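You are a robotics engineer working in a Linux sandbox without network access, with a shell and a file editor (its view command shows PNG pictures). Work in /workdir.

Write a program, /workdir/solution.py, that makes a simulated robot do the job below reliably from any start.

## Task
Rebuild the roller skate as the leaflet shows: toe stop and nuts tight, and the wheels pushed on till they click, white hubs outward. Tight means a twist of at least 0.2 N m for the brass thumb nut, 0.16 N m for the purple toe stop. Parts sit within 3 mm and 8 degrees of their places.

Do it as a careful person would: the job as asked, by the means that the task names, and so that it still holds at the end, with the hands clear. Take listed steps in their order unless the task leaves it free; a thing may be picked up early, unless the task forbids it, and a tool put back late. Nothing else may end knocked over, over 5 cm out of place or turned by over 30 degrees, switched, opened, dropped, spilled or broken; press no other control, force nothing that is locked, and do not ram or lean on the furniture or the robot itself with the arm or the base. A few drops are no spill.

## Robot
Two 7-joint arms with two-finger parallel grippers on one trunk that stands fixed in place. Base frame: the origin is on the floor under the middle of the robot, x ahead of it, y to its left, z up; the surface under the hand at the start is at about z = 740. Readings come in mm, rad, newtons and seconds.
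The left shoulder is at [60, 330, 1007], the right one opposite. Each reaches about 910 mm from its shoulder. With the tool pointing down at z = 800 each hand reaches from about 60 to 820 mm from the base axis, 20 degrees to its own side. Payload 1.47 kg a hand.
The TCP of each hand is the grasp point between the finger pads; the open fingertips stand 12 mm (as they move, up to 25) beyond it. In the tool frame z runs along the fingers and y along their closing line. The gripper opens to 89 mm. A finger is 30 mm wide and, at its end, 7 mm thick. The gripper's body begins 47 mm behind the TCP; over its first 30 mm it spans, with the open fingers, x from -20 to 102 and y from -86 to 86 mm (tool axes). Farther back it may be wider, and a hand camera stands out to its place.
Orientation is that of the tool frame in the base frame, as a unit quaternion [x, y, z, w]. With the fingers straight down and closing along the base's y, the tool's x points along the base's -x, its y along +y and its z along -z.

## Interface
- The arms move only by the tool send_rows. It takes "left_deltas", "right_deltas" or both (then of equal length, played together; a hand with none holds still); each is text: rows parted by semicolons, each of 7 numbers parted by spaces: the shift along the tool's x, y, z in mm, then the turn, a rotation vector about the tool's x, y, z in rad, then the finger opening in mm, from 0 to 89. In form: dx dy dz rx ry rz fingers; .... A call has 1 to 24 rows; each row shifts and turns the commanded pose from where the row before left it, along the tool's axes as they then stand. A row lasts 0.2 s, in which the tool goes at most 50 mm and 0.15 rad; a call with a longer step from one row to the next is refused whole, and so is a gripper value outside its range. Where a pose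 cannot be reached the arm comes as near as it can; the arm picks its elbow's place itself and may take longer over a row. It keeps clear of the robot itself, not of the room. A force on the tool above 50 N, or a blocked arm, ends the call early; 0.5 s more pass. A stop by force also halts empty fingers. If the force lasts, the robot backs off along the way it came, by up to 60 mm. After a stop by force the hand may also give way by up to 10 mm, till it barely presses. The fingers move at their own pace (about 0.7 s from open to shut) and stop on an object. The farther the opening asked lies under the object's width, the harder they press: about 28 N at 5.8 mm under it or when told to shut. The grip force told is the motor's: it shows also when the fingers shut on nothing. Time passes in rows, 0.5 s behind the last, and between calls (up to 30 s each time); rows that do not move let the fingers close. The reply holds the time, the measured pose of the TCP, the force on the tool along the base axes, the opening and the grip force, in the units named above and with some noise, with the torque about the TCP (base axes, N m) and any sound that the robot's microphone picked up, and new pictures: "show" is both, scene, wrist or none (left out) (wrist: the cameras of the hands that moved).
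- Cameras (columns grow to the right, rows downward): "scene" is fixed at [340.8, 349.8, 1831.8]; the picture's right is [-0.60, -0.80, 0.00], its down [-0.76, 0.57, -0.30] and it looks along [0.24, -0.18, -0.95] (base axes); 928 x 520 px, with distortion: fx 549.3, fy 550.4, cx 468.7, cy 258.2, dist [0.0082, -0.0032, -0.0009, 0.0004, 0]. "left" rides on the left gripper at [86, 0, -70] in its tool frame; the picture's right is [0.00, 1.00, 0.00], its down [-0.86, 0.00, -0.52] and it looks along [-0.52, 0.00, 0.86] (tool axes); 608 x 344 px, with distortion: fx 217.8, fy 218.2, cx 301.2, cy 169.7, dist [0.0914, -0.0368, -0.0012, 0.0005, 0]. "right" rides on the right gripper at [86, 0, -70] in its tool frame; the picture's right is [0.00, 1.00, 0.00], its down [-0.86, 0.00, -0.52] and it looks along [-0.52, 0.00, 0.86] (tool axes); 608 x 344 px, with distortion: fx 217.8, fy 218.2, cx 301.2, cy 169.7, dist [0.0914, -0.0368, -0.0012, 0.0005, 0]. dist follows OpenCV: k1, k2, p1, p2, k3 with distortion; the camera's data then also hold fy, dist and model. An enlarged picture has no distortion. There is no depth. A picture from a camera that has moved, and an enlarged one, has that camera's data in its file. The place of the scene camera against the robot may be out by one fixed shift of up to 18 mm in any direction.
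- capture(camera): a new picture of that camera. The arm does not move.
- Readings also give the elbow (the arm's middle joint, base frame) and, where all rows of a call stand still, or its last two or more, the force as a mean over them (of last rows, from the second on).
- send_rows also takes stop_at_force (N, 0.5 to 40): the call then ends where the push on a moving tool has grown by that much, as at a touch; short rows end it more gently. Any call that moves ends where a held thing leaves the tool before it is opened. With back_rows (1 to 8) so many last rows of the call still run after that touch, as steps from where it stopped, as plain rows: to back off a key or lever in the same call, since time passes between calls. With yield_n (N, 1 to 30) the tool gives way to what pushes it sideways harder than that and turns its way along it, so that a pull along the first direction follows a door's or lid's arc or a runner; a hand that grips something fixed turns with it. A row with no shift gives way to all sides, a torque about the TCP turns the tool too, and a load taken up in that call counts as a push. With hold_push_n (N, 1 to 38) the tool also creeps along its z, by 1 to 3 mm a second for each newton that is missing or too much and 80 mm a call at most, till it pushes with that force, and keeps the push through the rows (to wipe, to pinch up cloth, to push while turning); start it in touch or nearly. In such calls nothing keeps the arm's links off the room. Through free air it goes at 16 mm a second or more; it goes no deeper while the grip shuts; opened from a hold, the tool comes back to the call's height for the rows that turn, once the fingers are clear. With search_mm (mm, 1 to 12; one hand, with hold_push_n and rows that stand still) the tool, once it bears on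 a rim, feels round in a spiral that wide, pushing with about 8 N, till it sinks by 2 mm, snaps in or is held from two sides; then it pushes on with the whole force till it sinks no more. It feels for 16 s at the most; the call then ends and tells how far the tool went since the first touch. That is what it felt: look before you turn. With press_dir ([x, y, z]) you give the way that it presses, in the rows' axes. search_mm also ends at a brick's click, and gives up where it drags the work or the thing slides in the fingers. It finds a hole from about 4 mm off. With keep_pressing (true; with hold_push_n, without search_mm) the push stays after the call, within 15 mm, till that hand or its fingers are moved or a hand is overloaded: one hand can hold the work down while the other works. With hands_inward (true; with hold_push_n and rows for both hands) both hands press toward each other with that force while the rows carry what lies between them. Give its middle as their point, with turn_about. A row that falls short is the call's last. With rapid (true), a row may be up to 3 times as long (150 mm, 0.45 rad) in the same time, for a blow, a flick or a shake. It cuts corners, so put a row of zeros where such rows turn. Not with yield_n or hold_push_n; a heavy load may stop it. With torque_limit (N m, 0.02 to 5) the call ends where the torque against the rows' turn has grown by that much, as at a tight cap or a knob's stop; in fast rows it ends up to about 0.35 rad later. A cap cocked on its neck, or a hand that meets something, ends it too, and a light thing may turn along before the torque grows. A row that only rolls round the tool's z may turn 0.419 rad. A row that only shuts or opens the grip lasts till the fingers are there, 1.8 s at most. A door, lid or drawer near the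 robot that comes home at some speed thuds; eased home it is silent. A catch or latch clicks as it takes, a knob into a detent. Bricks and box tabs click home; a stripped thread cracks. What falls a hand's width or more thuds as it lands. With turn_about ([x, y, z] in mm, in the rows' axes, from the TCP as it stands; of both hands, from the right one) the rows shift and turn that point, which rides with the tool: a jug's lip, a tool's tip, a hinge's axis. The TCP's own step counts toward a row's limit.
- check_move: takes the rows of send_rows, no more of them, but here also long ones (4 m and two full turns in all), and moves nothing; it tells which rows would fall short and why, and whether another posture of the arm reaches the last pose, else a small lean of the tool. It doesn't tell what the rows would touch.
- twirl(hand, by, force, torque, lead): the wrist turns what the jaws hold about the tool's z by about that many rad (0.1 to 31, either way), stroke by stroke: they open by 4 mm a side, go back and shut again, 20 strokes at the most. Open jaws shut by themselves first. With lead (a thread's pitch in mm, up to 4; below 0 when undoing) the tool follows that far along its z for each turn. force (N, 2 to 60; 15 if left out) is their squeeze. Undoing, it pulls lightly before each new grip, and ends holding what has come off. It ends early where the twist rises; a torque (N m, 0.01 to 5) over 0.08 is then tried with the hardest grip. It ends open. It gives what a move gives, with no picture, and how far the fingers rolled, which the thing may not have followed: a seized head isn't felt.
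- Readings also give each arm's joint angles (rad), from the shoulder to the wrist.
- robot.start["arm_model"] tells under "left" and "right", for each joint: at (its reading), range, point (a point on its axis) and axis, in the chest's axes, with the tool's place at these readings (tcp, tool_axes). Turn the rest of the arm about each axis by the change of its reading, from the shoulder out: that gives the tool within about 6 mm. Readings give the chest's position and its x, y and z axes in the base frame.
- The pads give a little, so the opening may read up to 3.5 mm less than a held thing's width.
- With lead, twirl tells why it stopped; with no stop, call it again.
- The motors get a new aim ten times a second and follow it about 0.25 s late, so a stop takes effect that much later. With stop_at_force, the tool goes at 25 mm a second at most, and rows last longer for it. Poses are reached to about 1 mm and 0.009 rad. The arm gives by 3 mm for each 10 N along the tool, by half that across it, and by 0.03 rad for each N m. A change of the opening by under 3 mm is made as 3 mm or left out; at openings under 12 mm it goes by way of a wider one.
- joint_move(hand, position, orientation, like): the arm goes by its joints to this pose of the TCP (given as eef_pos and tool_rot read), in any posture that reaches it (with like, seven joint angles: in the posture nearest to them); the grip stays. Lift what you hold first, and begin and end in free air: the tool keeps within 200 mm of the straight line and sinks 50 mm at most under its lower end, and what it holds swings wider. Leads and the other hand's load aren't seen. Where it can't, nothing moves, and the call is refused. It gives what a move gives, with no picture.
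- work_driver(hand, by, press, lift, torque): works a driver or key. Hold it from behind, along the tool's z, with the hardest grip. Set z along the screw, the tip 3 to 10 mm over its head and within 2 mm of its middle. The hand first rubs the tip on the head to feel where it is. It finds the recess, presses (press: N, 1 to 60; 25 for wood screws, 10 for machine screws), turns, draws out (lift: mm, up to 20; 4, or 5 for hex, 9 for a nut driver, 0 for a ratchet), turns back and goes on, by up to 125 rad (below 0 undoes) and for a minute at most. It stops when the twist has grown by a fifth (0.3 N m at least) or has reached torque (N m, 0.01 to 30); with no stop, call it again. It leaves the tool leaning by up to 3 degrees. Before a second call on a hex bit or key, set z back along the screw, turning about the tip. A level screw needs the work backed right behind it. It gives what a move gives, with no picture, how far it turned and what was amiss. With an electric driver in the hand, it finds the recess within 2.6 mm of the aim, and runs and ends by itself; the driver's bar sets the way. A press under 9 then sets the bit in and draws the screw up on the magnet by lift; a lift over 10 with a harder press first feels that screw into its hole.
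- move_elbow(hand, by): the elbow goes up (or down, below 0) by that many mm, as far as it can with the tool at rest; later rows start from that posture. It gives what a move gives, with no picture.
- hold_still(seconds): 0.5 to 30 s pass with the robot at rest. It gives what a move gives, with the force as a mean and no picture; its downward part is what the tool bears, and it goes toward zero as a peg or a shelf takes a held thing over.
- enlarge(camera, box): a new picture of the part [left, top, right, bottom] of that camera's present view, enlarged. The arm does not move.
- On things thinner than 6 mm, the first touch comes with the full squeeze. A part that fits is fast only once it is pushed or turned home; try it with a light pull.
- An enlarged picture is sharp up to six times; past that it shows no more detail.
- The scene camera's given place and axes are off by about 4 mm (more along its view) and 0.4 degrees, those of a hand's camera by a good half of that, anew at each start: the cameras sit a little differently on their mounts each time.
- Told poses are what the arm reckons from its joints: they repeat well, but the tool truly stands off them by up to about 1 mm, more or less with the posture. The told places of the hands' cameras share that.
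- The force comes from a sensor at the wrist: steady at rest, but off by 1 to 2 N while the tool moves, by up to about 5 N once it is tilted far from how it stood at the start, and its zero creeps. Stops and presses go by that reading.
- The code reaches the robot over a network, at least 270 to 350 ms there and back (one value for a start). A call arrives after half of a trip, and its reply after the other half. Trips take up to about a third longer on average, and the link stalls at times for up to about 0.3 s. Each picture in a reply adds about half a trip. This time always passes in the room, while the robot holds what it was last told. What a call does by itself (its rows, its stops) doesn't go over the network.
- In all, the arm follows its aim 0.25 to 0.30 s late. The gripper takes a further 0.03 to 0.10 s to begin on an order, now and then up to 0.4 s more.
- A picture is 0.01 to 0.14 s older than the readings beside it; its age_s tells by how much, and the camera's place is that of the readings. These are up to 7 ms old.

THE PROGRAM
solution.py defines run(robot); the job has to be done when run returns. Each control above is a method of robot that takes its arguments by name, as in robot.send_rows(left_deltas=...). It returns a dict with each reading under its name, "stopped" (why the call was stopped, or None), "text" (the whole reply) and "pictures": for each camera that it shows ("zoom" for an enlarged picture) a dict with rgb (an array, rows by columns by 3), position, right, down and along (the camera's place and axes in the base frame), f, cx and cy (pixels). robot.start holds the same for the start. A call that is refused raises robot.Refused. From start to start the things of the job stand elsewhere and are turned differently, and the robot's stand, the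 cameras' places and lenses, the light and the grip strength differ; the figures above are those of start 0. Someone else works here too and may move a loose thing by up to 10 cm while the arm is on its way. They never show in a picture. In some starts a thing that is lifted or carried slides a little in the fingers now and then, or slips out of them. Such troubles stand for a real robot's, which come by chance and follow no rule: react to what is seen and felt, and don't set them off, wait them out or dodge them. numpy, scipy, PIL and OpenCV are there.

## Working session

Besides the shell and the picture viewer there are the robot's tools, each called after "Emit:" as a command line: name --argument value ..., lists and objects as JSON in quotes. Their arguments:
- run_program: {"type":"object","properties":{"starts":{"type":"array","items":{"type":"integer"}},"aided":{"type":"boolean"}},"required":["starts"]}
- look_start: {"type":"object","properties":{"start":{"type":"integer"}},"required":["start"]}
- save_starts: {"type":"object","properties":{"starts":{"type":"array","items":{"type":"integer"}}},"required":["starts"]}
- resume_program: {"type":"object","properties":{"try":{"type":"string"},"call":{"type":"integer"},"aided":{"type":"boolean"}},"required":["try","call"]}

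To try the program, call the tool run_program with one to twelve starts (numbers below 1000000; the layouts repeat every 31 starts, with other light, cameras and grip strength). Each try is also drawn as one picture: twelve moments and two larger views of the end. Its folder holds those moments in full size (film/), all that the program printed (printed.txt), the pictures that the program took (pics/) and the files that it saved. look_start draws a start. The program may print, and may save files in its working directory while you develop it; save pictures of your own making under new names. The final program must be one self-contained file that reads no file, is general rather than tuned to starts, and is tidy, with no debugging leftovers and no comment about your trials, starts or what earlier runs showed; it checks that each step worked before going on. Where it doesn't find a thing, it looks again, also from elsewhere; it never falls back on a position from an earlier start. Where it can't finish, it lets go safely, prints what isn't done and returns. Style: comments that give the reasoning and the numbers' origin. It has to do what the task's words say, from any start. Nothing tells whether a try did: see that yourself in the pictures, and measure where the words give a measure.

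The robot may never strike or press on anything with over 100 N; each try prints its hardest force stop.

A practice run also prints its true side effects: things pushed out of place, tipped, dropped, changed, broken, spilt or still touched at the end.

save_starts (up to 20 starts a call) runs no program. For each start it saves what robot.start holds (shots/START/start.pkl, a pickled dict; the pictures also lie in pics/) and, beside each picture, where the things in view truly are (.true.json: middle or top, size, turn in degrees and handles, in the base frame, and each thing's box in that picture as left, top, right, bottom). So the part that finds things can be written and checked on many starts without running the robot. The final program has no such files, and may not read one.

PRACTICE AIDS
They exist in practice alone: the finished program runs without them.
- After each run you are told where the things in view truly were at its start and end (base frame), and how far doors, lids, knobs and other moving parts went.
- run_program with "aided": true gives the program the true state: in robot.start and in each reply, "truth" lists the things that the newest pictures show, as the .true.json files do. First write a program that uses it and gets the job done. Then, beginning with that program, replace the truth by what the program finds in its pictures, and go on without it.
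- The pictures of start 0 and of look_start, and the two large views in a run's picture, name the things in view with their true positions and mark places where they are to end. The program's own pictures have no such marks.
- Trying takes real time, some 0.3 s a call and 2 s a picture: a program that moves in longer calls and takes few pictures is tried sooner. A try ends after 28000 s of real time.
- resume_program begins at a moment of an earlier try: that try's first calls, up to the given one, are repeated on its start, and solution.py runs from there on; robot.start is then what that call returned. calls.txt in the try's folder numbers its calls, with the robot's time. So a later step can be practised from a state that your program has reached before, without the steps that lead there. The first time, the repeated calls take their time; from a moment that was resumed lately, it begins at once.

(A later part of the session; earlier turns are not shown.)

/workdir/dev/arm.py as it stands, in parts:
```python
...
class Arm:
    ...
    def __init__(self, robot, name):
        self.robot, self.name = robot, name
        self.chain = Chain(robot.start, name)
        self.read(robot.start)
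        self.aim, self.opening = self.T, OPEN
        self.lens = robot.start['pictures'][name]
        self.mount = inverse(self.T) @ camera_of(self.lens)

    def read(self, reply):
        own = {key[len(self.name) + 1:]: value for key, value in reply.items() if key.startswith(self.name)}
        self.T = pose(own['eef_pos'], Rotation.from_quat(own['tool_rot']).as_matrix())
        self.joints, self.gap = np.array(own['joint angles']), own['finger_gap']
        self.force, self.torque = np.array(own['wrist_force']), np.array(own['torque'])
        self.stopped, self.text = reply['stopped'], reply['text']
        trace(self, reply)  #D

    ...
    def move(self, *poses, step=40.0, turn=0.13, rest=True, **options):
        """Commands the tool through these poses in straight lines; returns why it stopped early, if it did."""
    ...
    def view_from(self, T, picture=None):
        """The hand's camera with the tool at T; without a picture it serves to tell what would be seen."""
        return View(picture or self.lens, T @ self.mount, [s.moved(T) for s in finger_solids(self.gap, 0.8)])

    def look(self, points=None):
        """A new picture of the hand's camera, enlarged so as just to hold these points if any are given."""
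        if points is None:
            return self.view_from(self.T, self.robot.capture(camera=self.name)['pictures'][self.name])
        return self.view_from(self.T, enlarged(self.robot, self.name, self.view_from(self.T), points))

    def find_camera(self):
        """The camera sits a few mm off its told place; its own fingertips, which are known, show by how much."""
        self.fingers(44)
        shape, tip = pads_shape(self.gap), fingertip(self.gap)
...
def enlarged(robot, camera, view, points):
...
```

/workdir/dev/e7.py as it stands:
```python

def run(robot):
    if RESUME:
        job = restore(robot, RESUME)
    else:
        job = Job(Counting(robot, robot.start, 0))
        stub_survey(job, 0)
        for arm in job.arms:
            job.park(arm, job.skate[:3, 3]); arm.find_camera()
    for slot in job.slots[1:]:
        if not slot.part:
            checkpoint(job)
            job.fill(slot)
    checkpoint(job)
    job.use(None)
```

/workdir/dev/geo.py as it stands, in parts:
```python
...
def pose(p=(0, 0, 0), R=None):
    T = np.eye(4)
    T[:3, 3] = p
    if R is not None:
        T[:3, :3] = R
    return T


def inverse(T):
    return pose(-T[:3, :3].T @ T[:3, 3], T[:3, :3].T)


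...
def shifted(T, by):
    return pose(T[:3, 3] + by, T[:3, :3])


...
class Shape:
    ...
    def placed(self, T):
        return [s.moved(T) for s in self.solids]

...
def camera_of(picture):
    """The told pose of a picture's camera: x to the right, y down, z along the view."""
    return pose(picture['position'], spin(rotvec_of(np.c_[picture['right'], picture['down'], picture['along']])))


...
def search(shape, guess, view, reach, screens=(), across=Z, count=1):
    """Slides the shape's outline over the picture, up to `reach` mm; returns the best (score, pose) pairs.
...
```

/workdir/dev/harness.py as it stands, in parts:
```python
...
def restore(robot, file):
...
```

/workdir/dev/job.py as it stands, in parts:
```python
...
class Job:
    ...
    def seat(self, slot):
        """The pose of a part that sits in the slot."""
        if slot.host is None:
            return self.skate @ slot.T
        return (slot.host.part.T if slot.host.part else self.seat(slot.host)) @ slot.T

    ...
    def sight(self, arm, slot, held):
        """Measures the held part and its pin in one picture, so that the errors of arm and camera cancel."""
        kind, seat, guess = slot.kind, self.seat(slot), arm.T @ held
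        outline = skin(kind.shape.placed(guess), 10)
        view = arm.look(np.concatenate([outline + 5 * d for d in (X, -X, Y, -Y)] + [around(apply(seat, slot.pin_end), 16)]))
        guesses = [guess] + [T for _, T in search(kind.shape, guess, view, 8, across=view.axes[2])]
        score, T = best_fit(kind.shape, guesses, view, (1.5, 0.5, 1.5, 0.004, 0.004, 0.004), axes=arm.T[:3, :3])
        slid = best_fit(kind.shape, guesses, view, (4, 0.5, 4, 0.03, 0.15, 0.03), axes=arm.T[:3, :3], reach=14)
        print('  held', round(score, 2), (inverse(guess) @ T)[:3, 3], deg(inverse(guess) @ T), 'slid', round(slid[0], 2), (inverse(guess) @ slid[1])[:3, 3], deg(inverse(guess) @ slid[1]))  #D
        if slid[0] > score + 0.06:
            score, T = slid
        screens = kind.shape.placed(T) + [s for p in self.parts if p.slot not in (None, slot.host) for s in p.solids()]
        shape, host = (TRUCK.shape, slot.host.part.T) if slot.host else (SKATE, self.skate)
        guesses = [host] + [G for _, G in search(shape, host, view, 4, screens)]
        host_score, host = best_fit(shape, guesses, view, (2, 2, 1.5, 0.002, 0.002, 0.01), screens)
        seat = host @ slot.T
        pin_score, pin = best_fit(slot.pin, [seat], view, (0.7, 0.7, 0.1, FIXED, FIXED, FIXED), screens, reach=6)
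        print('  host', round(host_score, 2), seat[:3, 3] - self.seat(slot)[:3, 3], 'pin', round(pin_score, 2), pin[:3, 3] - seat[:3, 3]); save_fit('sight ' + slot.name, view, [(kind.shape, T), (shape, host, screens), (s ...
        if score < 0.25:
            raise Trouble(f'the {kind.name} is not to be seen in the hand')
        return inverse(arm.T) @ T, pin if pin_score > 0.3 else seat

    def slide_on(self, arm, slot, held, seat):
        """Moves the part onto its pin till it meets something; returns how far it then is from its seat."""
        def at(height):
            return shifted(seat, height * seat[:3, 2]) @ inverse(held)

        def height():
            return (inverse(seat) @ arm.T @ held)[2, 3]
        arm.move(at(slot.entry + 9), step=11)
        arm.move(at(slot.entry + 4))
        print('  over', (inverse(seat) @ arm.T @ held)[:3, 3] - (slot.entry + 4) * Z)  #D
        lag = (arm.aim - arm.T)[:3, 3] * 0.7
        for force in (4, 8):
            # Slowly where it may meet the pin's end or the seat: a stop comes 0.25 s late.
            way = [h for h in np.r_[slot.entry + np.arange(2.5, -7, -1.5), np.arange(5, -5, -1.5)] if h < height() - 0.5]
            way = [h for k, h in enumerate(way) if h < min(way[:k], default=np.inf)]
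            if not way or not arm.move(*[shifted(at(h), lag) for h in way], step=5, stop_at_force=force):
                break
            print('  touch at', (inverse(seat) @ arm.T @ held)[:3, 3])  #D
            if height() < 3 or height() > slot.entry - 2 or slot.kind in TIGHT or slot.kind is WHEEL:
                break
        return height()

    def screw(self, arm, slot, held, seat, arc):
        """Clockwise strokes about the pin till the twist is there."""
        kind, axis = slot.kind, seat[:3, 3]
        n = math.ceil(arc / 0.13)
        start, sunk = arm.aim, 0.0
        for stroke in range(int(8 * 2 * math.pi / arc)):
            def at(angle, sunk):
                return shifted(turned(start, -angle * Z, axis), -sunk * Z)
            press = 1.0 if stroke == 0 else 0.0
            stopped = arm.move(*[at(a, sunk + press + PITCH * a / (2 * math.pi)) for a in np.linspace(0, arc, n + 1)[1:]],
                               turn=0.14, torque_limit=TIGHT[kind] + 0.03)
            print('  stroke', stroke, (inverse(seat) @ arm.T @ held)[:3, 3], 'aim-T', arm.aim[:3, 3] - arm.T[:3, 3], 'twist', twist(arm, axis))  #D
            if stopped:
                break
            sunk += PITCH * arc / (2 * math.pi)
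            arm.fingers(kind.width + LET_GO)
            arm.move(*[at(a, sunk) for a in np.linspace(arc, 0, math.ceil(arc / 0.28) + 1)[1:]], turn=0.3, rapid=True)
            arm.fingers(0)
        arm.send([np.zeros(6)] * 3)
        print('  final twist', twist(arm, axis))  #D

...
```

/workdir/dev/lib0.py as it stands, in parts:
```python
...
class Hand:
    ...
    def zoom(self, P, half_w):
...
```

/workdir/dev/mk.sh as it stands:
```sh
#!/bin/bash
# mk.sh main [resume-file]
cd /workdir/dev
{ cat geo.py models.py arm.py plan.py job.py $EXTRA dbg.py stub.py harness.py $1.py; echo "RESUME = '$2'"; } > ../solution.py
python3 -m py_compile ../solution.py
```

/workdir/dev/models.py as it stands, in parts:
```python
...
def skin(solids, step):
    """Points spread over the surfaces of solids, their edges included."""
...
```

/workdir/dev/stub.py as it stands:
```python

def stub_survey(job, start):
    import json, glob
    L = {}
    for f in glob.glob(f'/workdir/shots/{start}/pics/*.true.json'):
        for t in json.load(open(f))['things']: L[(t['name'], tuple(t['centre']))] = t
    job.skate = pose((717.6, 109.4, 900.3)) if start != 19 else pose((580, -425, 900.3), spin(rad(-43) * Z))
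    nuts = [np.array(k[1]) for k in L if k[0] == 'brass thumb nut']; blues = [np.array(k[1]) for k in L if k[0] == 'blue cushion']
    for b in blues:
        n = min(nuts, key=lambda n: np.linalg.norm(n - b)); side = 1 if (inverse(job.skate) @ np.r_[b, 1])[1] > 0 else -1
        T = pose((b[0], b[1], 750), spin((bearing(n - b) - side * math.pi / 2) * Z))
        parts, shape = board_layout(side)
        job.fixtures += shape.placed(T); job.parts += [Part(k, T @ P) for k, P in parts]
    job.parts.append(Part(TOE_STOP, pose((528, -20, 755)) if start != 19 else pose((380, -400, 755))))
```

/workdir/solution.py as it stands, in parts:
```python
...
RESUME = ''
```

View /tmp/a.png

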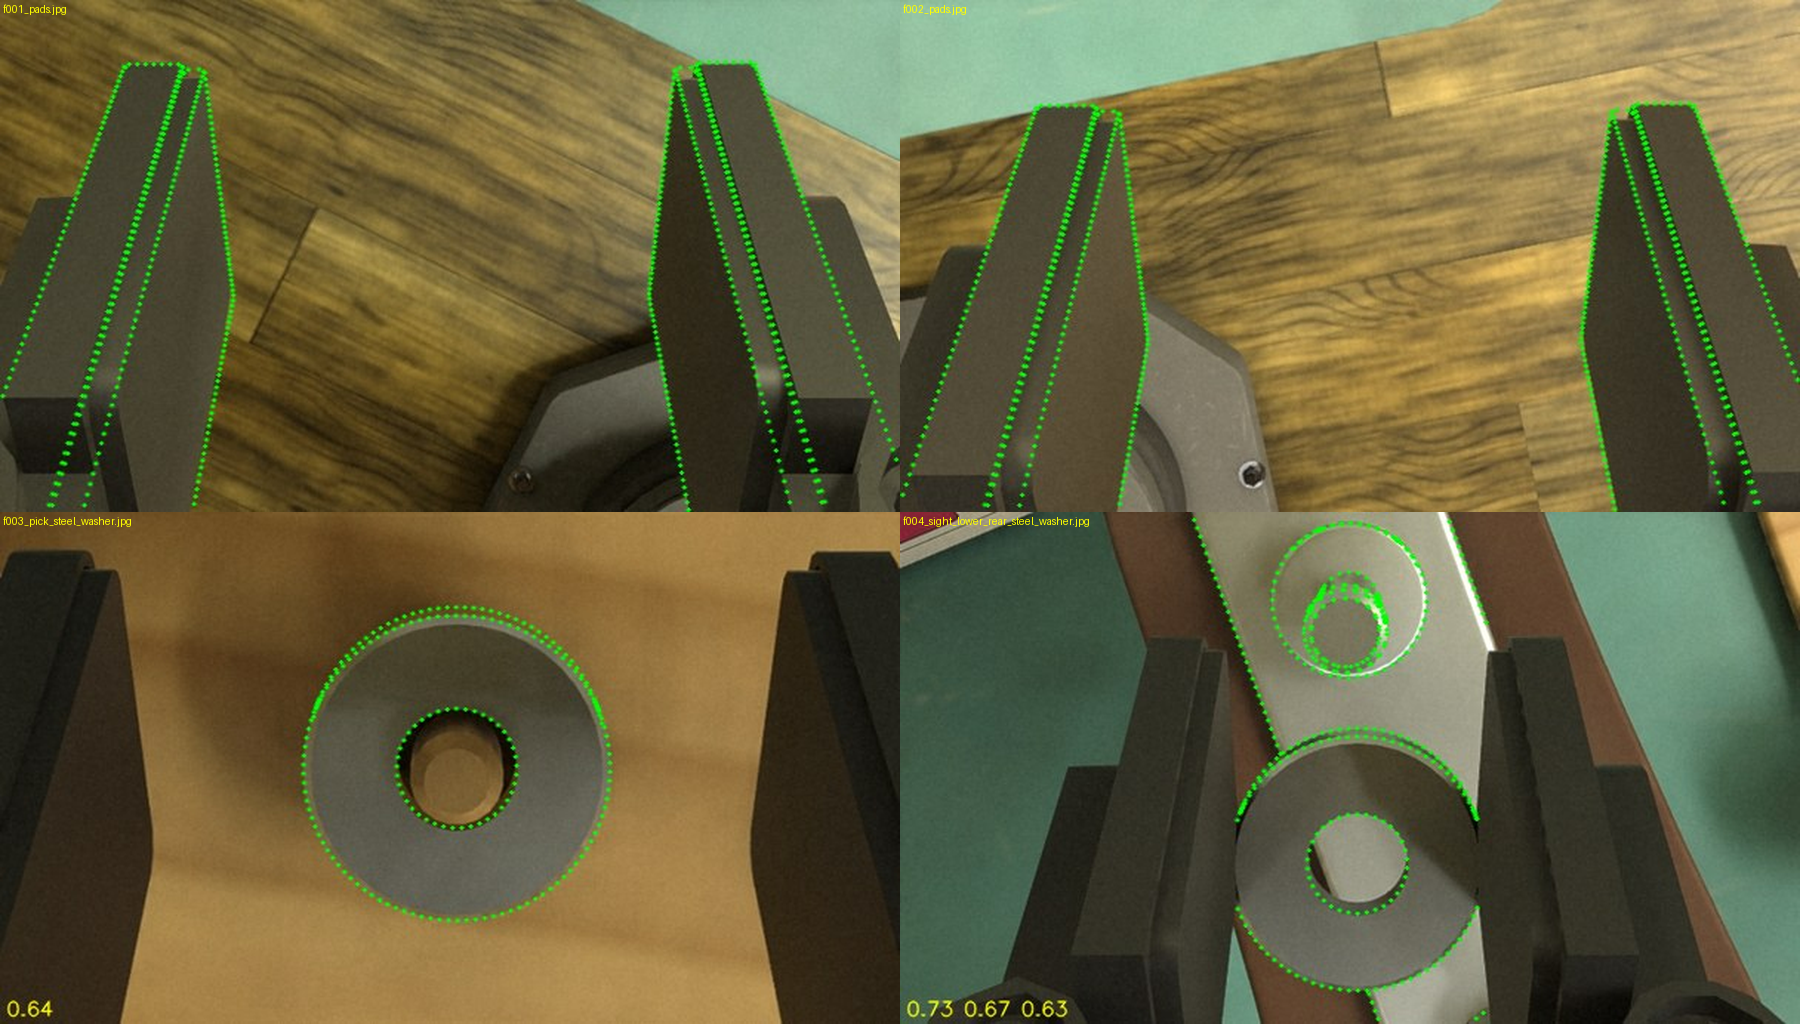

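```bash
cd /workdir/dev; python3 - <<'E'
import re
s=open('job.py').read()
a=s.index("    def slide_on(");b=s.index("    def screw(")
s=s[:a]+'''    def slide_on(self, arm, slot, held, seat):
        """Moves the part onto its pin till it meets something; returns how far it then is from its seat."""
        def at(height):
            return shifted(seat, height * seat[:3, 2]) @ inverse(held)

        def height():
            return (inverse(seat) @ arm.T @ held)[2, 3]
        arm.move(at(slot.entry + 9), step=11)
        arm.move(at(slot.entry + 4))
        print('  over', (inverse(seat) @ arm.T @ held)[:3, 3] - (slot.entry + 4) * Z)  #D
        lag = (arm.aim - arm.T)[:3, 3] * 0.7
        hs = list(slot.entry - np.array([0, 1, 2, 3, 4, 6, 8, 12, 16]))
        hs = [h for h in hs if h > 6] + [6, 4, 2, 1, 0, -1, -2, -3]
        for h in hs:
            arm.move(shifted(at(h), lag), step=4)
            f = arm.force @ seat[:3, :3]
            print('  step', h, (inverse(seat) @ arm.T @ held)[:3, 3], f)  #D
            if f[2] > 9: break
        return height()

'''+s[b:]
open('job.py','w').write(s)
s=open('e7.py').read()
open('e8.py','w').write(s.replace('job.slots[1:]','job.slots[1:5]'))
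E
./mk.sh e8 /workdir/runs/011_start0/ck6.pkl
```

```text
(no output)
```

Emit:
resume_program --try "011_start0" --call 6 --aided true

```text
start 0: the program ran to its end; ended at 210 s after 126 calls; force stops 0; side effects: none; picture: runs/012_start0/film.png
truly, at the start (base frame, mm): steel washer middle [690.0, 341.0, 760.0], turned -88.0 degrees; orange cushion middle [688.0, 396.0, 756.0], turned -88.0 degrees; blue cushion middle [686.0, 451.0, 755.0], turned -88.0 degrees; steel washer middle [684.0, 506.0, 760.0], turned -88.0 degrees; skate truck middle [580.0, 515.0, 773.0], turned 2.0 degrees; steel washer middle [753.0, -40.0, 760.0], turned -90.0 degrees; orange cushion middle [753.0, -95.0, 756.0], turned -90.0 degrees; blue cushion middle [753.0, -150.0, 755.0], turned -90.0 degrees; steel washer middle [754.0, -205.0, 760.0], turned -90.0 degrees; skate truck middle [650.0, -219.0, 773.0], turned 0.0 degrees; pink wheel middle [585.0, 334.0, 780.0], turned -65.0 degrees; pink wheel middle [583.0, 402.0, 780.0], turned -65.0 degrees; brass thumb nut middle [682.0, 564.0, 755.0], turned -88.0 degrees; pink wheel middle [648.0, -38.0, 780.0], turned -112.0 degrees; pink wheel middle [648.0, -106.0, 780.0], turned -112.0 degrees; brass thumb nut middle [754.0, -263.0, 755.0], turned -90.0 degrees
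truly, at the end (base frame, mm): steel washer middle [690.0, 341.0, 760.0], turned -88.0 degrees; orange cushion middle [761.0, 110.0, 921.0], turned -130.0 degrees; blue cushion middle [686.0, 451.0, 755.0], turned -88.0 degrees; steel washer middle [761.0, 110.0, 913.0], turned -121.0 degrees; skate truck middle [580.0, 515.0, 773.0], turned 2.0 degrees; steel washer middle [753.0, -40.0, 760.0], turned -90.0 degrees; orange cushion middle [677.0, 110.0, 921.0], turned -90.0 degrees; blue cushion middle [753.0, -150.0, 755.0], turned -90.0 degrees; steel washer middle [677.0, 111.0, 913.0], turned -61.0 degrees; skate truck middle [650.0, -219.0, 773.0], turned 0.0 degrees; pink wheel middle [585.0, 334.0, 780.0], turned -93.0 degrees; pink wheel middle [583.0, 402.0, 780.0], turned -96.0 degrees; brass thumb nut middle [682.0, 564.0, 755.0], turned -88.0 degrees; pink wheel middle [648.0, -38.0, 780.0], turned -109.0 degrees; pink wheel middle [648.0, -106.0, 780.0], turned -77.0 degrees; brass thumb nut middle [754.0, -263.0, 755.0], turned -90.0 degrees
.06 39.25] [-0.46 -0.4  -0.  ]
189.1 r move<slide_on<fill p[675.4 108.6 985.9] F[-0.1 -0.7 -0.1] M[0.09 0.01 0.  ] g24.0 q0.5 0.7 0.1 1.3 -0.0 0.7 -0.1
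  step 37.0 [-0.27  0.22 37.15] [-0.53 -0.47 -0.1 ]
190.2 r move<slide_on<fill p[675.7 108.7 981.5] F[-0.3 -0.7  0. ] M[ 0.08  0.   -0.01] g24.0 q0.5 0.7 0.1 1.3 -0.0 0.7 -0.1
  step 33.0 [ 0.03  0.11 32.75] [-0.68 -0.34 -0.  ]
191.6 r move<slide_on<fill p[675.8 108.7 977.3] F[-0.2 -0.7 -0.1] M[ 0.08  0.   -0.01] g24.0 q0.5 0.7 0.1 1.3 -0.0 0.7 -0.1
  step 29.0 [ 0.11  0.05 28.55] [-0.6  -0.41 -0.1 ]
193.7 r move<slide_on<fill p[675.8 108.9 954.6] F[-0.1 -0.7  0.1] M[0.08 0.01 0.  ] g24.0 q0.5 0.7 0.1 1.3 -0.0 0.6 -0.1
  step 6 [0.24 0.22 5.85] [-0.53 -0.47  0.1 ]
194.8 r move<slide_on<fill p[675.7 108.8 952.4] F[-0.2 -0.8  0. ] M[0.09 0.01 0.  ] g24.0 q0.5 0.7 0.1 1.3 -0.0 0.6 -0.1
  step 4 [0.1  0.21 3.65] [-0.67 -0.48 -0.  ]
196.0 r move<slide_on<fill p[675.6 108.8 950.3] F[-0.1 -0.9  0.1] M[0.1  0.02 0.01] g24.0 q0.5 0.7 0.1 1.3 -0.0 0.6 -0.1
  step 2 [0.02 0.28 1.55] [-0.66 -0.63  0.1 ]
197.1 r move<slide_on<fill p[675.7 108.9 949.8] F[-0.3 -0.7  0. ] M[ 0.08  0.   -0.01] g24.0 q0.5 0.7 0.1 1.3 -0.0 0.6 -0.1
  step 1 [0.16 0.29 1.05] [-0.68 -0.34 -0.  ]
198.2 r move<slide_on<fill p[675.9 109.  948.6] F[-0.3 -0.8  0.2] M[0.08 0.   0.  ] g24.0 q0.5 0.7 0.1 1.3 -0.0 0.6 -0.1
  step 0 [ 0.38  0.24 -0.15] [-0.74 -0.42  0.2 ]
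199.4 r move<slide_on<fill p[675.8 109.  947.7] F[-0.3 -1.   0.1] M[0.1  0.   0.01] g24.0 q0.5 0.7 0.1 1.3 -0.0 0.6 -0.1
  step -1 [ 0.35  0.29 -1.05] [-0.87 -0.57  0.1 ]
200.6 r move<slide_on<fill p[675.9 109.1 947.4] F[ 0.  -0.7  0.8] M[ 0.11 -0.02  0.  ] g24.0 q0.5 0.7 0.1 1.3 -0.0 0.6 -0.1
  step -2 [ 0.49  0.3  -1.35] [-0.45 -0.54  0.8 ]
201.7 r move<slide_on<fill p[675.8 109.1 947.4] F[-0.4 -1.   3.1] M[0.09 0.04 0.01] g24.0 q0.5 0.7 0.1 1.3 -0.0 0.6 -0.1
  step -3 [ 0.42  0.36 -1.35] [-0.95 -0.51  3.1 ]
  height -1.3464573546686118
203.1 r fingers<leave<fill p[675.3 108.6 945.2] F[-0.4 -0.9  0. ] M[ 0.12 -0.03 -0.01] g35.2 q0.5 0.7 0.1 1.3 -0.0 0.6 -0.1
204.7 r move<leave<fill p[675.3 108.9 974.7] F[-0.1 -0.9 -0.6] M[ 0.13 -0.02  0.01] g35.2 q0.5 0.7 0.1 1.3 -0.0 0.7 -0.1
  seated 0.64 [0.86 0.43 0.71] [-0.91 -0.54 -0.  ]
CHECKPOINT 130
207.1 r move<rise<use p[ 654.1   93.  1043.4] F[-0.3 -0.7  0.2] M[ 0.07 -0.01 -0.02] g35.2 q0.5 0.5 0.1 1.3 -0.0 0.8 -0.1
209.5 r swing<park<use p[ 471.3 -411.9 1109.9] F[-0.2 -0.3  0.3] M[ 0.03  0.02 -0.01] g35.2 q-0.2 -0.6 -0.0 2.3 -0.0 0.9 0.0
```

```bash
cd /workdir; grep -v '^[0-9.]* [lr] move<slide_on' runs/012_start0/printed.txt | cut -c1-200
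```

```text
14.0 l restore p[ 435.9  516.9 1109.8] F[0.  0.4 0.2] M[-0.05  0.01 -0.02] g44.0 q-0.5 -0.6 -0.0 2.3 0.0 0.9 0.0
15.1 r restore p[ 471.7 -411.5 1110.1] F[-0.4 -0.3  0.4] M[ 0.04 -0.01 -0.01] g44.4 q-0.2 -0.6 0.0 2.3 -0.0 0.9 0.0
CHECKPOINT 8
== lower rear steel washer: left cost 1.18 from [684.05 505.97 760.5 ] z [ 0.49  0.1  -0.87] -> [ 0.47 -0.17 -0.87] arc 0
18.3 l swing<take<fill p[ 682.9  505.5 1042.7] F[0.3 0.2 0.4] M[-0.03  0.06 -0.01] g44.0 q-0.3 0.2 0.1 1.8 0.0 0.6 -0.1
21.1 l move<take<fill p[682.2 505.7 802.3] F[0.2 0.1 0.4] M[-0.02  0.05  0.  ] g46.8 q-0.3 0.6 0.1 2.0 0.1 0.1 -0.1
  pick steel washer 0.66 [684.86 506.15 761.05] off [0.81 0.18 0.55] [-0.  0.  0.]
23.4 l move<take<fill p[683.5 505.7 784. ] F[-0.1  0.3  0.3] M[-0.04  0.   -0.02] g46.8 q-0.3 0.6 0.1 2.0 0.1 0.0 -0.1
24.7 l fingers<take<fill p[683.5 505.8 784.3] F[0.1 0.4 0.3] M[-0.06  0.03 -0.03] g26.4 q-0.3 0.6 0.1 2.0 0.1 0.0 -0.1
29.6 l move<carry<fill p[741.4 115.2 997. ] F[-0.1  0.5  0.2] M[-0.05  0.01 -0.03] g26.4 q0.1 0.5 0.2 1.5 -0.1 0.6 0.0
  held 0.71 [-0.17 -0.    0.06] [0.02 0.08 0.  ] slid 0.74 [-0.26 -0.   -0.21] [ 0.28  1.59 -0.01]
  host 0.68 [ 1.21 -0.07  1.62] pin 0.64 [ 0.05 -0.07  0.01]
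  over [-0.22 -0.33 -0.77]
  step 50.0 [ 0.14  0.7  50.63] [0.12 0.26 0.2 ]
  step 49.0 [ 0.09  0.71 49.63] [-0.17  0.47  0.1 ]
  step 48.0 [ 0.15  0.84 48.83] [-0.04  0.41 -0.2 ]
  step 47.0 [ 0.25  0.55 47.73] [-0.1   0.28 -0.  ]
  step 46.0 [ 0.05  0.8  46.23] [-0.04  0.41 -0.1 ]
  step 44.0 [ 0.24  0.86 44.13] [0.06 0.13 0.2 ]
  step 42.0 [ 0.32  0.67 42.03] [-0.07  0.19  0.3 ]
  step 38.0 [ 0.24  0.72 38.83] [ 0.15  0.16 -0.1 ]
  step 34.0 [ 0.4   0.44 34.63] [-0.01  0.32  0.2 ]
  step 6 [0.34 0.04 6.94] [-0.07  0.19  0.2 ]
  step 4 [0.53 0.1  4.84] [ 0.06  0.13 -0.  ]
  step 2 [0.53 0.1  2.54] [0.25 0.2  0.1 ]
  step 1 [0.41 0.16 1.64] [0.06 0.13 0.1 ]
  step 0 [0.36 0.18 0.63] [ 0.21  0.29 -0.2 ]
  step -1 [ 0.53 -0.01  0.13] [0.24 0.52 0.7 ]
  step -2 [ 0.53 -0.01  0.13] [0.23 0.52 1.9 ]
  step -3 [ 0.53 -0.01  0.13] [0.39 0.68 3.5 ]
  height 0.13351847144595297
55.8 l fingers<leave<fill p[760.3 109.4 933.8] F[0.4 0.3 0.4] M[-0.02  0.08 -0.03] g37.2 q0.1 0.6 0.2 1.5 -0.2 0.5 0.0
57.4 l move<leave<fill p[759.9 110.3 963.5] F[0.3 0.3 0.2] M[-0.03  0.06 -0.04] g37.2 q0.1 0.6 0.2 1.5 -0.1 0.6 0.0
  seated 0.68 [0.56 0.53 0.32] [-0.32  1.38 -0.  ]
CHECKPOINT 37
== lower front steel washer: right cost 1.06 from [ 753.49 -205.    760.5 ] z [ 0.49  0.09 -0.87] -> [ 0.38  0.32 -0.87] arc 0
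60.6 l move<rise<use p[ 734.   118.1 1043.8] F[0.4 0.3 0.2] M[-0.03  0.06 -0.04] g37.2 q0.1 0.4 0.2 1.5 -0.1 0.7 0.0
63.0 l swing<park<use p[ 435.4  517.  1110.1] F[0.5 0.  0.2] M[0.   0.08 0.01] g37.2 q-0.5 -0.6 -0.0 2.3 -0.0 0.9 0.0
66.0 r swing<take<fill p[ 751.8 -206.4 1043.5] F[-0.2 -0.6  0.2] M[0.06 0.03 0.01] g44.4 q0.2 0.4 0.0 1.5 -0.0 0.7 0.0
69.5 r move<take<fill p[ 752.3 -205.3  802.2] F[-0.3 -0.7  0.5] M[0.08 0.03 0.01] g47.2 q0.2 0.7 0.0 1.7 -0.0 0.2 0.0
  pick steel washer 0.69 [ 754.16 -205.36  761.19] off [ 0.68 -0.36  0.69] [-0.  0. -0.]
71.9 r move<take<fill p[ 752.8 -205.4  784.4] F[-0.4 -0.6  0.1] M[ 0.09 -0.02  0.01] g47.2 q0.2 0.8 0.0 1.7 -0.0 0.1 0.0
73.5 r fingers<take<fill p[ 752.6 -205.4  784.1] F[-0.2 -0.6  0.1] M[0.08 0.02 0.02] g26.4 q0.2 0.8 0.0 1.7 -0.0 0.1 0.0
78.0 r move<carry<fill p[660.7  97.6 997. ] F[-0.1 -0.8 -0.2] M[0.1  0.   0.02] g26.4 q0.5 0.6 0.2 1.4 -0.1 0.7 -0.0
  held 0.65 [ 0.21  0.31 -0.04] [-0.    0.11 -0.  ] slid 0.7 [ 0.07  0.32 -0.45] [0.02 2.2  0.01]
  host 0.73 [0.92 1.01 2.01] pin 0.7 [-0.02  0.02  0.  ]
  over [-0.1   0.03 -0.74]
  step 50.0 [ 0.05 -0.1  50.56] [-0.74 -0.42 -0.2 ]
  step 49.0 [-0.04  0.11 49.16] [-0.8  -0.64 -0.2 ]
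  step 48.0 [ 0.25  0.13 48.26] [-0.8  -0.64  0.1 ]
  step 47.0 [-0.02 -0.03 47.16] [-0.94 -0.65 -0.  ]
  step 46.0 [-0.02 -0.03 46.16] [-0.73 -0.56 -0.2 ]
  step 44.0 [ 0.35 -0.21 44.36] [-0.73 -0.56 -0.3 ]
  step 42.0 [ 0.41 -0.13 42.16] [-0.66 -0.62 -0.2 ]
  step 38.0 [ 0.47 -0.05 38.46] [-0.81 -0.5  -0.2 ]
  step 34.0 [ 0.28 -0.28 34.06] [-0.66 -0.62 -0.2 ]
  step 6 [ 0.71 -0.36  6.16] [-0.66 -0.63 -0.1 ]
  step 4 [0.82 0.08 4.66] [-0.67 -0.48 -0.2 ]
  step 2 [ 0.76 -0.14  2.46] [-0.66 -0.62 -0.2 ]
  step 1 [ 0.51 -0.44  1.66] [-0.51 -0.61 -0.1 ]
  step 0 [ 0.63 -0.29  0.46] [-0.45 -0.54 -0.3 ]
  step -1 [ 0.57 -0.37 -0.14] [-0.73 -0.56  0.3 ]
  step -2 [ 0.65 -0.43 -0.14] [-0.74 -0.42  1.8 ]
  step -3 [ 0.57 -0.37 -0.14] [-1.01 -0.59  3.4 ]
  height -0.14359681673569824
104.6 r fingers<leave<fill p[675.3 109.2 934.1] F[-0.1 -0.9 -0.1] M[0.11 0.   0.02] g37.2 q0.5 0.7 0.2 1.4 -0.1 0.6 -0.0
106.3 r move<leave<fill p[675.3 109.2 964.3] F[-0.1 -0.8  0. ] M[0.1  0.   0.01] g37.2 q0.5 0.7 0.2 1.3 -0.1 0.6 -0.0
  seated 0.69 [ 0.5  -0.45 -0.01] [-0.76  1.21  0.  ]
CHECKPOINT 68
== rear orange cushion: left cost 1.64 from [687.95 396.03 756.  ] z [ 0.46  0.19 -0.87] -> [ 0.47 -0.17 -0.87] arc 0
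109.5 r move<rise<use p[ 653.3   93.4 1044. ] F[-0.2 -0.7  0.3] M[0.07 0.   0.  ] g37.2 q0.4 0.5 0.2 1.3 -0.1 0.8 -0.0
112.7 r swing<park<use p[ 472.5 -411.4 1109.5] F[-0.2 -0.2  0.3] M[ 0.04  0.02 -0.01] g37.2 q-0.2 -0.6 -0.0 2.3 -0.0 0.9 0.0
115.5 l swing<take<fill p[ 685.7  397.  1042.9] F[0.  0.1 0.4] M[-0.03  0.03 -0.01] g37.2 q-0.1 0.2 0.0 1.8 -0.2 0.7 0.5
119.0 l move<take<fill p[686.5 396.1 801.7] F[0.3 0.1 0.3] M[-0.02  0.06 -0.01] g44.4 q0.1 0.6 -0.2 2.0 -0.4 0.1 0.7
  pick orange cushion 0.68 [688.83 396.16 756.52] off [0.88 0.12 0.52] [ 0. -0.  0.]
122.0 l move<take<fill p[687.3 395.5 781.8] F[0.3 0.3 0.4] M[-0.05  0.07 -0.01] g44.4 q0.1 0.6 -0.2 2.0 -0.4 0.1 0.7
123.5 l fingers<take<fill p[687.1 395.4 781.9] F[0.1 0.1 0.4] M[-0.02  0.04  0.  ] g23.2 q0.1 0.6 -0.2 2.0 -0.4 0.1 0.7
127.9 l move<carry<fill p[ 741.5  116.1 1001.9] F[0.  0.5 0.3] M[-0.05  0.03 -0.03] g23.2 q0.1 0.5 0.2 1.5 -0.1 0.6 0.0
  held 0.65 [-0.67  0.04 -1.1 ] [ 0.03 -0.07  0.  ] slid 0.69 [-0.88  0.03 -1.92] [ 0.36 -1.74  0.01]
  host 0.74 [1.38 0.08 1.86] pin 0.66 [ 0.05 -0.04  0.01]
  over [-0.29  0.08 -0.96]
  step 45.0 [-0.03 -0.04 45.44] [-0.01  0.32 -0.  ]
  step 44.0 [ 0.12  0.12 44.64] [ 0.08  0.35 -0.  ]
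  step 43.0 [ 0.04 -0.23 43.74] [-0.2   0.25  0.2 ]
  step 42.0 [-0.09 -0.17 42.44] [0.06 0.13 0.3 ]
  step 41.0 [-0.32 -0.09 42.14] [0.18 0.39 0.6 ]
  step 39.0 [-0.28 -0.19 40.34] [0.02 0.22 0.4 ]
  step 37.0 [-0.18 -0.21 37.54] [0.12 0.26 0.4 ]
  step 33.0 [-0.02 -0.05 33.24] [-0.1   0.28 -0.  ]
  step 29.0 [-0.21 -0.13 29.44] [0.18 0.39 0.3 ]
  step 6 [0.11 0.16 6.64] [ 0.03 -0.09  0.6 ]
  step 4 [ 0.09 -0.06  4.54] [0.12 0.26 0.2 ]
  step 2 [0.02 0.12 2.44] [0.34 0.23 0.3 ]
  step 1 [0.28 0.   1.44] [-0.01  0.32  0.3 ]
  step 0 [ 0.09 -0.07  0.54] [0.06 0.13 0.2 ]
  step -1 [ 0.24  0.1  -0.66] [0.06 0.13 0.1 ]
  step -2 [ 0.24 -0.02 -1.26] [-0.27  0.44  1.4 ]
  step -3 [ 0.14 -0.06 -1.26] [-0.11  0.28  2.3 ]
  height -1.2556828293479967
154.2 l fingers<leave<fill p[760.1 109.8 945.6] F[0.  0.2 0.2] M[-0.02  0.01 -0.01] g35.2 q0.1 0.6 0.2 1.5 -0.1 0.6 0.0
155.8 l move<leave<fill p[759.8 109.6 976.1] F[0.1 0.2 0. ] M[-0.03  0.01 -0.02] g35.2 q0.1 0.6 0.2 1.4 -0.1 0.6 0.0
  seated 0.71 [ 0.78 -0.08  1.42] [ 0.24 -1.53 -0.  ]
CHECKPOINT 99
== front orange cushion: right cost 1.90 from [752.51 -95.   756.  ] z [ 0.38  0.32 -0.87] -> [ 0.38  0.32 -0.87] arc 0
158.7 l move<rise<use p[ 734.7  117.9 1043.7] F[0.2 0.2 0.2] M[-0.03  0.03 -0.03] g35.2 q0.1 0.4 0.2 1.4 -0.1 0.8 0.0
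161.8 l swing<park<use p[ 436.6  517.1 1110.4] F[0.  0.1 0.2] M[-0.03  0.01 -0.01] g35.2 q-0.4 -0.6 -0.0 2.3 -0.0 0.9 0.0
165.0 r swing<take<fill p[ 751.3  -96.7 1044.6] F[-0.4 -0.8 -0.1] M[ 0.1  -0.03 -0.01] g37.2 q0.2 0.6 0.1 1.3 0.2 0.9 -0.5
168.5 r move<take<fill p[751.9 -96.  802.2] F[-0.3 -0.7 -0.2] M[ 0.1  -0.02 -0.01] g44.4 q0.1 0.8 0.2 1.5 0.2 0.3 -0.7
  pick orange cushion 0.72 [753.31 -95.   756.84] off [0.8  0.   0.84] [ 0. -0.  0.]
171.3 r move<take<fill p[751.8 -96.  782.2] F[-0.4 -0.9  0. ] M[ 0.11 -0.02  0.  ] g44.4 q0.1 0.9 0.2 1.5 0.2 0.3 -0.7
172.9 r fingers<take<fill p[751.8 -96.1 782.3] F[-0.3 -1.   0.1] M[ 0.12 -0.02  0.01] g24.0 q0.1 0.9 0.2 1.5 0.2 0.3 -0.7
177.0 r move<carry<fill p[ 660.6   96.6 1002.5] F[-0.4 -0.7  0. ] M[ 0.08 -0.03 -0.01] g24.0 q0.5 0.6 0.1 1.4 -0.0 0.7 -0.1
  held 0.63 [-0.39  0.13 -1.44] [-0.05 -0.14  0.  ] slid 0.68 [-0.47  0.12 -1.78] [-0.38 -1.49 -0.01]
  host 0.69 [ 1.12 -0.09  1.7 ] pin 0.54 [0.   0.05 0.  ]
  over [ 0.09 -0.06  0.25]
  step 45.0 [ 0.    0.15 45.15] [-0.67 -0.48 -0.2 ]
  step 44.0 [-0.11  0.09 43.65] [-0.59 -0.55 -0.  ]
  step 43.0 [ 0.25  0.05 42.75] [-0.67 -0.48 -0.1 ]
  step 42.0 [ 0.36  0.11 42.25] [-0.55 -0.19  0.5 ]
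  step 41.0 [-0.06  0.31 40.55] [-0.68 -0.34  0.1 ]
  step 39.0 [-0.2   0.06 39.25] [-0.46 -0.4  -0.  ]
  step 37.0 [-0.27  0.22 37.15] [-0.53 -0.47 -0.1 ]
  step 33.0 [ 0.03  0.11 32.75] [-0.68 -0.34 -0.  ]
  step 29.0 [ 0.11  0.05 28.55] [-0.6  -0.41 -0.1 ]
  step 6 [0.24 0.22 5.85] [-0.53 -0.47  0.1 ]
  step 4 [0.1  0.21 3.65] [-0.67 -0.48 -0.  ]
  step 2 [0.02 0.28 1.55] [-0.66 -0.63  0.1 ]
  step 1 [0.16 0.29 1.05] [-0.68 -0.34 -0.  ]
  step 0 [ 0.38  0.24 -0.15] [-0.74 -0.42  0.2 ]
  step -1 [ 0.35  0.29 -1.05] [-0.87 -0.57  0.1 ]
  step -2 [ 0.49  0.3  -1.35] [-0.45 -0.54  0.8 ]
  step -3 [ 0.42  0.36 -1.35] [-0.95 -0.51  3.1 ]
  height -1.3464573546686118
203.1 r fingers<leave<fill p[675.3 108.6 945.2] F[-0.4 -0.9  0. ] M[ 0.12 -0.03 -0.01] g35.2 q0.5 0.7 0.1 1.3 -0.0 0.6 -0.1
204.7 r move<leave<fill p[675.3 108.9 974.7] F[-0.1 -0.9 -0.6] M[ 0.13 -0.02  0.01] g35.2 q0.5 0.7 0.1 1.3 -0.0 0.7 -0.1
  seated 0.64 [0.86 0.43 0.71] [-0.91 -0.54 -0.  ]
CHECKPOINT 130
207.1 r move<rise<use p[ 654.1   93.  1043.4] F[-0.3 -0.7  0.2] M[ 0.07 -0.01 -0.02] g35.2 q0.5 0.5 0.1 1.3 -0.0 0.8 -0.1
209.5 r swing<park<use p[ 471.3 -411.9 1109.9] F[-0.2 -0.3  0.3] M[ 0.03  0.02 -0.01] g35.2 q-0.2 -0.6 -0.0 2.3 -0.0 0.9 0.0
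```

```bash
cd /workdir; ls runs/011_start0/pics | head -30; for f in runs/011_start0/pics/*zoom.json; do echo $f; cat $f; echo; done; cat start0/pics/000_left.json; tail -5 runs/011_start0/calls.txt | cut -c1-400; ls runs/012_start0/pics
```

```text
000_left.json
000_left.png
000_right.json
000_right.png
000_scene.json
000_scene.png
004_zoom.json
004_zoom.png
008_zoom.json
008_zoom.png
012_zoom.json
012_zoom.png
018_zoom.json
018_zoom.png
runs/011_start0/pics/004_zoom.json
{"position": [473.1, 535.0, 1212.3], "right": [0.443, -0.8966, 0.0011], "down": [-0.8957, -0.4425, 0.042], "along": [-0.0372, -0.0196, -0.9991], "f": 842.2, "cx": 302.9, "cy": -33.8, "age_s": 0.028}
runs/011_start0/pics/008_zoom.json
{"position": [512.1, -419.6, 1212.5], "right": [-0.1991, -0.98, -0.0011], "down": [-0.979, 0.1988, 0.0459], "along": [-0.0448, 0.0102, -0.999], "f": 842.7, "cx": 306.8, "cy": -33.9, "age_s": 0.043}
runs/011_start0/pics/012_zoom.json
{"position": [720.3, 513.0, 905.8], "right": [0.205, -0.9788, -0.0032], "down": [-0.9786, -0.205, 0.0189], "along": [-0.0192, -0.0008, -0.9998], "f": 1120.0, "cx": 312.7, "cy": -77.7, "age_s": 0.031}
runs/011_start0/pics/018_zoom.json
{"position": [774.9, 101.9, 1100.5], "right": [-0.3457, -0.9383, -0.0029], "down": [-0.9381, 0.3457, 0.0218], "along": [-0.0195, 0.0104, -0.9998], "f": 822.6, "cx": 314.0, "cy": 15.4, "age_s": 0.051}
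{"position": [335.0, 328.4, 1200.8], "right": [0.0019, 1.0, 0.0012], "down": [0.8558, -0.0022, 0.5174], "along": [0.5174, 0.0001, -0.8558], "f": 217.8, "cx": 301.2, "cy": 169.7, "fy": 218.2, "dist": [0.0914, -0.0368, -0.0012, 0.0005, 0], "model": "radial", "age_s": 0.049}12 28.0 s send_rows
13 28.4 s enlarge
14 30.4 s send_rows
15 31.5 s send_rows
16 33.9 s send_rows
009_zoom.json
009_zoom.png
015_zoom.json
015_zoom.png
021_zoom.json
021_zoom.png
047_zoom.json
047_zoom.png
054_zoom.json
054_zoom.png
060_zoom.json
060_zoom.png
086_zoom.json
086_zoom.png
093_zoom.json
093_zoom.png
098_zoom.json
098_zoom.png
124_zoom.json
124_zoom.png
130_zoom.json
130_zoom.png
135_zoom.json
135_zoom.png
159_zoom.json
159_zoom.png
```

```bash
cd /workdir; cat > /tmp/c.py <<'E'
import json,glob,re,sys,numpy as np
np.set_printoptions(precision=2,suppress=True)
for run in ('011','012'):
    L=open(f'runs/{run}_start0/printed.txt').read().split('\n')
    ps=[(l.split()[1],l.split()[2],np.array([float(v) for v in re.search(r'p\[([^\]]*)\]',l).group(1).split()])) for l in L if re.search(r' p\[',l)]
    for f in sorted(glob.glob(f'runs/{run}_start0/pics/*zoom.json')):
        j=json.load(open(f)); a,d,r=(np.array(j[k]) for k in('along','down','right'))
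        x=-0.5174*a-0.8558*d; z=0.8558*a-0.5174*d; R=np.c_[x,r,z]
        t=np.array(j['position'])-R@[86,0,-70]
        c=[p for p in ps if 'slide' not in p[1] and 'rest' not in p[1] and ('carry' in p[1] or 'leave' in p[1] or 'move<take' in p[1] or 'find' in p[1])]
        b=min(c,key=lambda p:np.linalg.norm(p[2]-t))
        print(f[-12:],b[0],b[1],t-b[2],(t-b[2])@R)
E
python3 /tmp/c.py
```

```text
04_zoom.json l fingers<find_camera [-0.57 -0.39 -0.44] [-0.81  0.1   0.06]
08_zoom.json r fingers<find_camera [-0.77  0.5  -0.18] [-0.84 -0.33 -0.25]
12_zoom.json l move<take<fill [-0.59 -0.35 -0.28] [-0.69  0.22 -0.09]
18_zoom.json l move<carry<fill [-0.5   0.71 -0.17] [-0.71 -0.49 -0.21]
09_zoom.json r move<take<fill [-281.24 -205.81  308.01] [ -58.75  257.5  -382.88]
15_zoom.json l move<take<fill [-0.45 -0.76 -0.08] [-0.56  0.65 -0.23]
21_zoom.json l move<carry<fill [-0.54  0.29  0.  ] [-0.53 -0.08 -0.31]
47_zoom.json l move<leave<fill [-0.64 -0.26  0.02] [-0.43  0.47 -0.27]
54_zoom.json r move<take<fill [-0.79  0.32 -0.37] [-0.81 -0.45 -0.03]
60_zoom.json r move<carry<fill [-0.66 -0.21 -0.63] [-0.87 -0.26  0.22]
86_zoom.json r move<leave<fill [-0.66  0.   -0.03] [-0.45 -0.42 -0.23]
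93_zoom.json l move<take<fill [-0.38 -0.56 -0.05] [-0.51  0.38 -0.24]
98_zoom.json l move<carry<fill [-0.57 -0.04 -0.07] [-0.49  0.23 -0.2 ]
24_zoom.json l move<leave<fill [-0.22 -0.56 -0.3 ] [-0.16  0.6   0.26]
30_zoom.json r move<take<fill [-0.68  0.24 -0.4 ] [-0.52 -0.63  0.17]
35_zoom.json r move<carry<fill [-0.94  0.77 -0.26] [-0.33 -1.2   0.12]
59_zoom.json r move<leave<fill [-0.26  0.1   0.28] [ 0.02 -0.24 -0.31]
```

```bash
cd /workdir/dev; python3 - <<'E'
s=open('arm.py').read()
s=s.replace('''        self.mount = inverse(self.T) @ camera_of(self.lens)
''','''        self.mount = self.told_mount = inverse(self.T) @ camera_of(self.lens)
''')
s=s.replace('''        if points is None:
            return self.view_from(self.T, self.robot.capture(camera=self.name)['pictures'][self.name])
        return self.view_from(self.T, enlarged(self.robot, self.name, self.view_from(self.T), points))
''','''        if points is None:
            picture = self.robot.capture(camera=self.name)['pictures'][self.name]
        else:
            picture = enlarged(self.robot, self.name, self.view_from(self.T), points)
        self.T = camera_of(picture) @ inverse(self.told_mount)  # the arm creeps by up to 1 mm after a move
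        return self.view_from(self.T, picture)
''')
open('arm.py','w').write(s)
s=open('job.py').read()
s=s.replace("        lag = (arm.aim - arm.T)[:3, 3] * 0.7\n","")
s=s.replace("arm.move(shifted(at(h), lag), step=4)","arm.move(at(h), step=4)")
s=s.replace('''        hs = list(slot.entry - np.array([0, 1, 2, 3, 4, 6, 8, 12, 16]))
        hs = [h for h in hs if h > 6] + [6, 4, 2, 1, 0, -1, -2, -3]
''','''        hs = list(slot.entry - np.array([0, 2, 4, 6, 8, 12, 16, 20]))
        hs = [h for h in hs if h > 6] + [6, 4, 2, 0, -1, -2, -3]
''')
s=s.replace("        kind, seat, guess = slot.kind, self.seat(slot), arm.T @ held\n        outline = skin(kind.shape.placed(guess), 10)\n","        kind, seat = slot.kind, self.seat(slot)\n        outline = skin(kind.shape.placed(arm.T @ held), 10)\n")
s=s.replace("        guesses = [guess] + [T for _, T in search(kind.shape, guess, view, 8, across=view.axes[2])]\n","        guess = arm.T @ held\n        guesses = [guess] + [T for _, T in search(kind.shape, guess, view, 8, across=view.axes[2])]\n")
open('job.py','w').write(s)
s=open('e7.py').read()
open('e8.py','w').write(s.replace('job.slots[1:]','job.slots[1:7]').replace("job = restore(robot, RESUME)","job = restore(robot, RESUME); job.skate = pose((718.8, 109.7, 902))"))
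s=open('stub.py').read()
open('stub.py','w').write(s.replace('717.6, 109.4, 900.3','718.8, 109.7, 902'))
E
./mk.sh e8 /workdir/runs/012_start0/ck130.pkl; tail -3 ../runs/012_start0/calls.txt; head -3 ../runs/012_start0/calls.txt
```

```text
130 205.1 s enlarge
131 207.1 s send_rows
132 209.5 s joint_move
1 4.0 s joint_move
2 5.5 s send_rows
3 5.9 s enlarge
```

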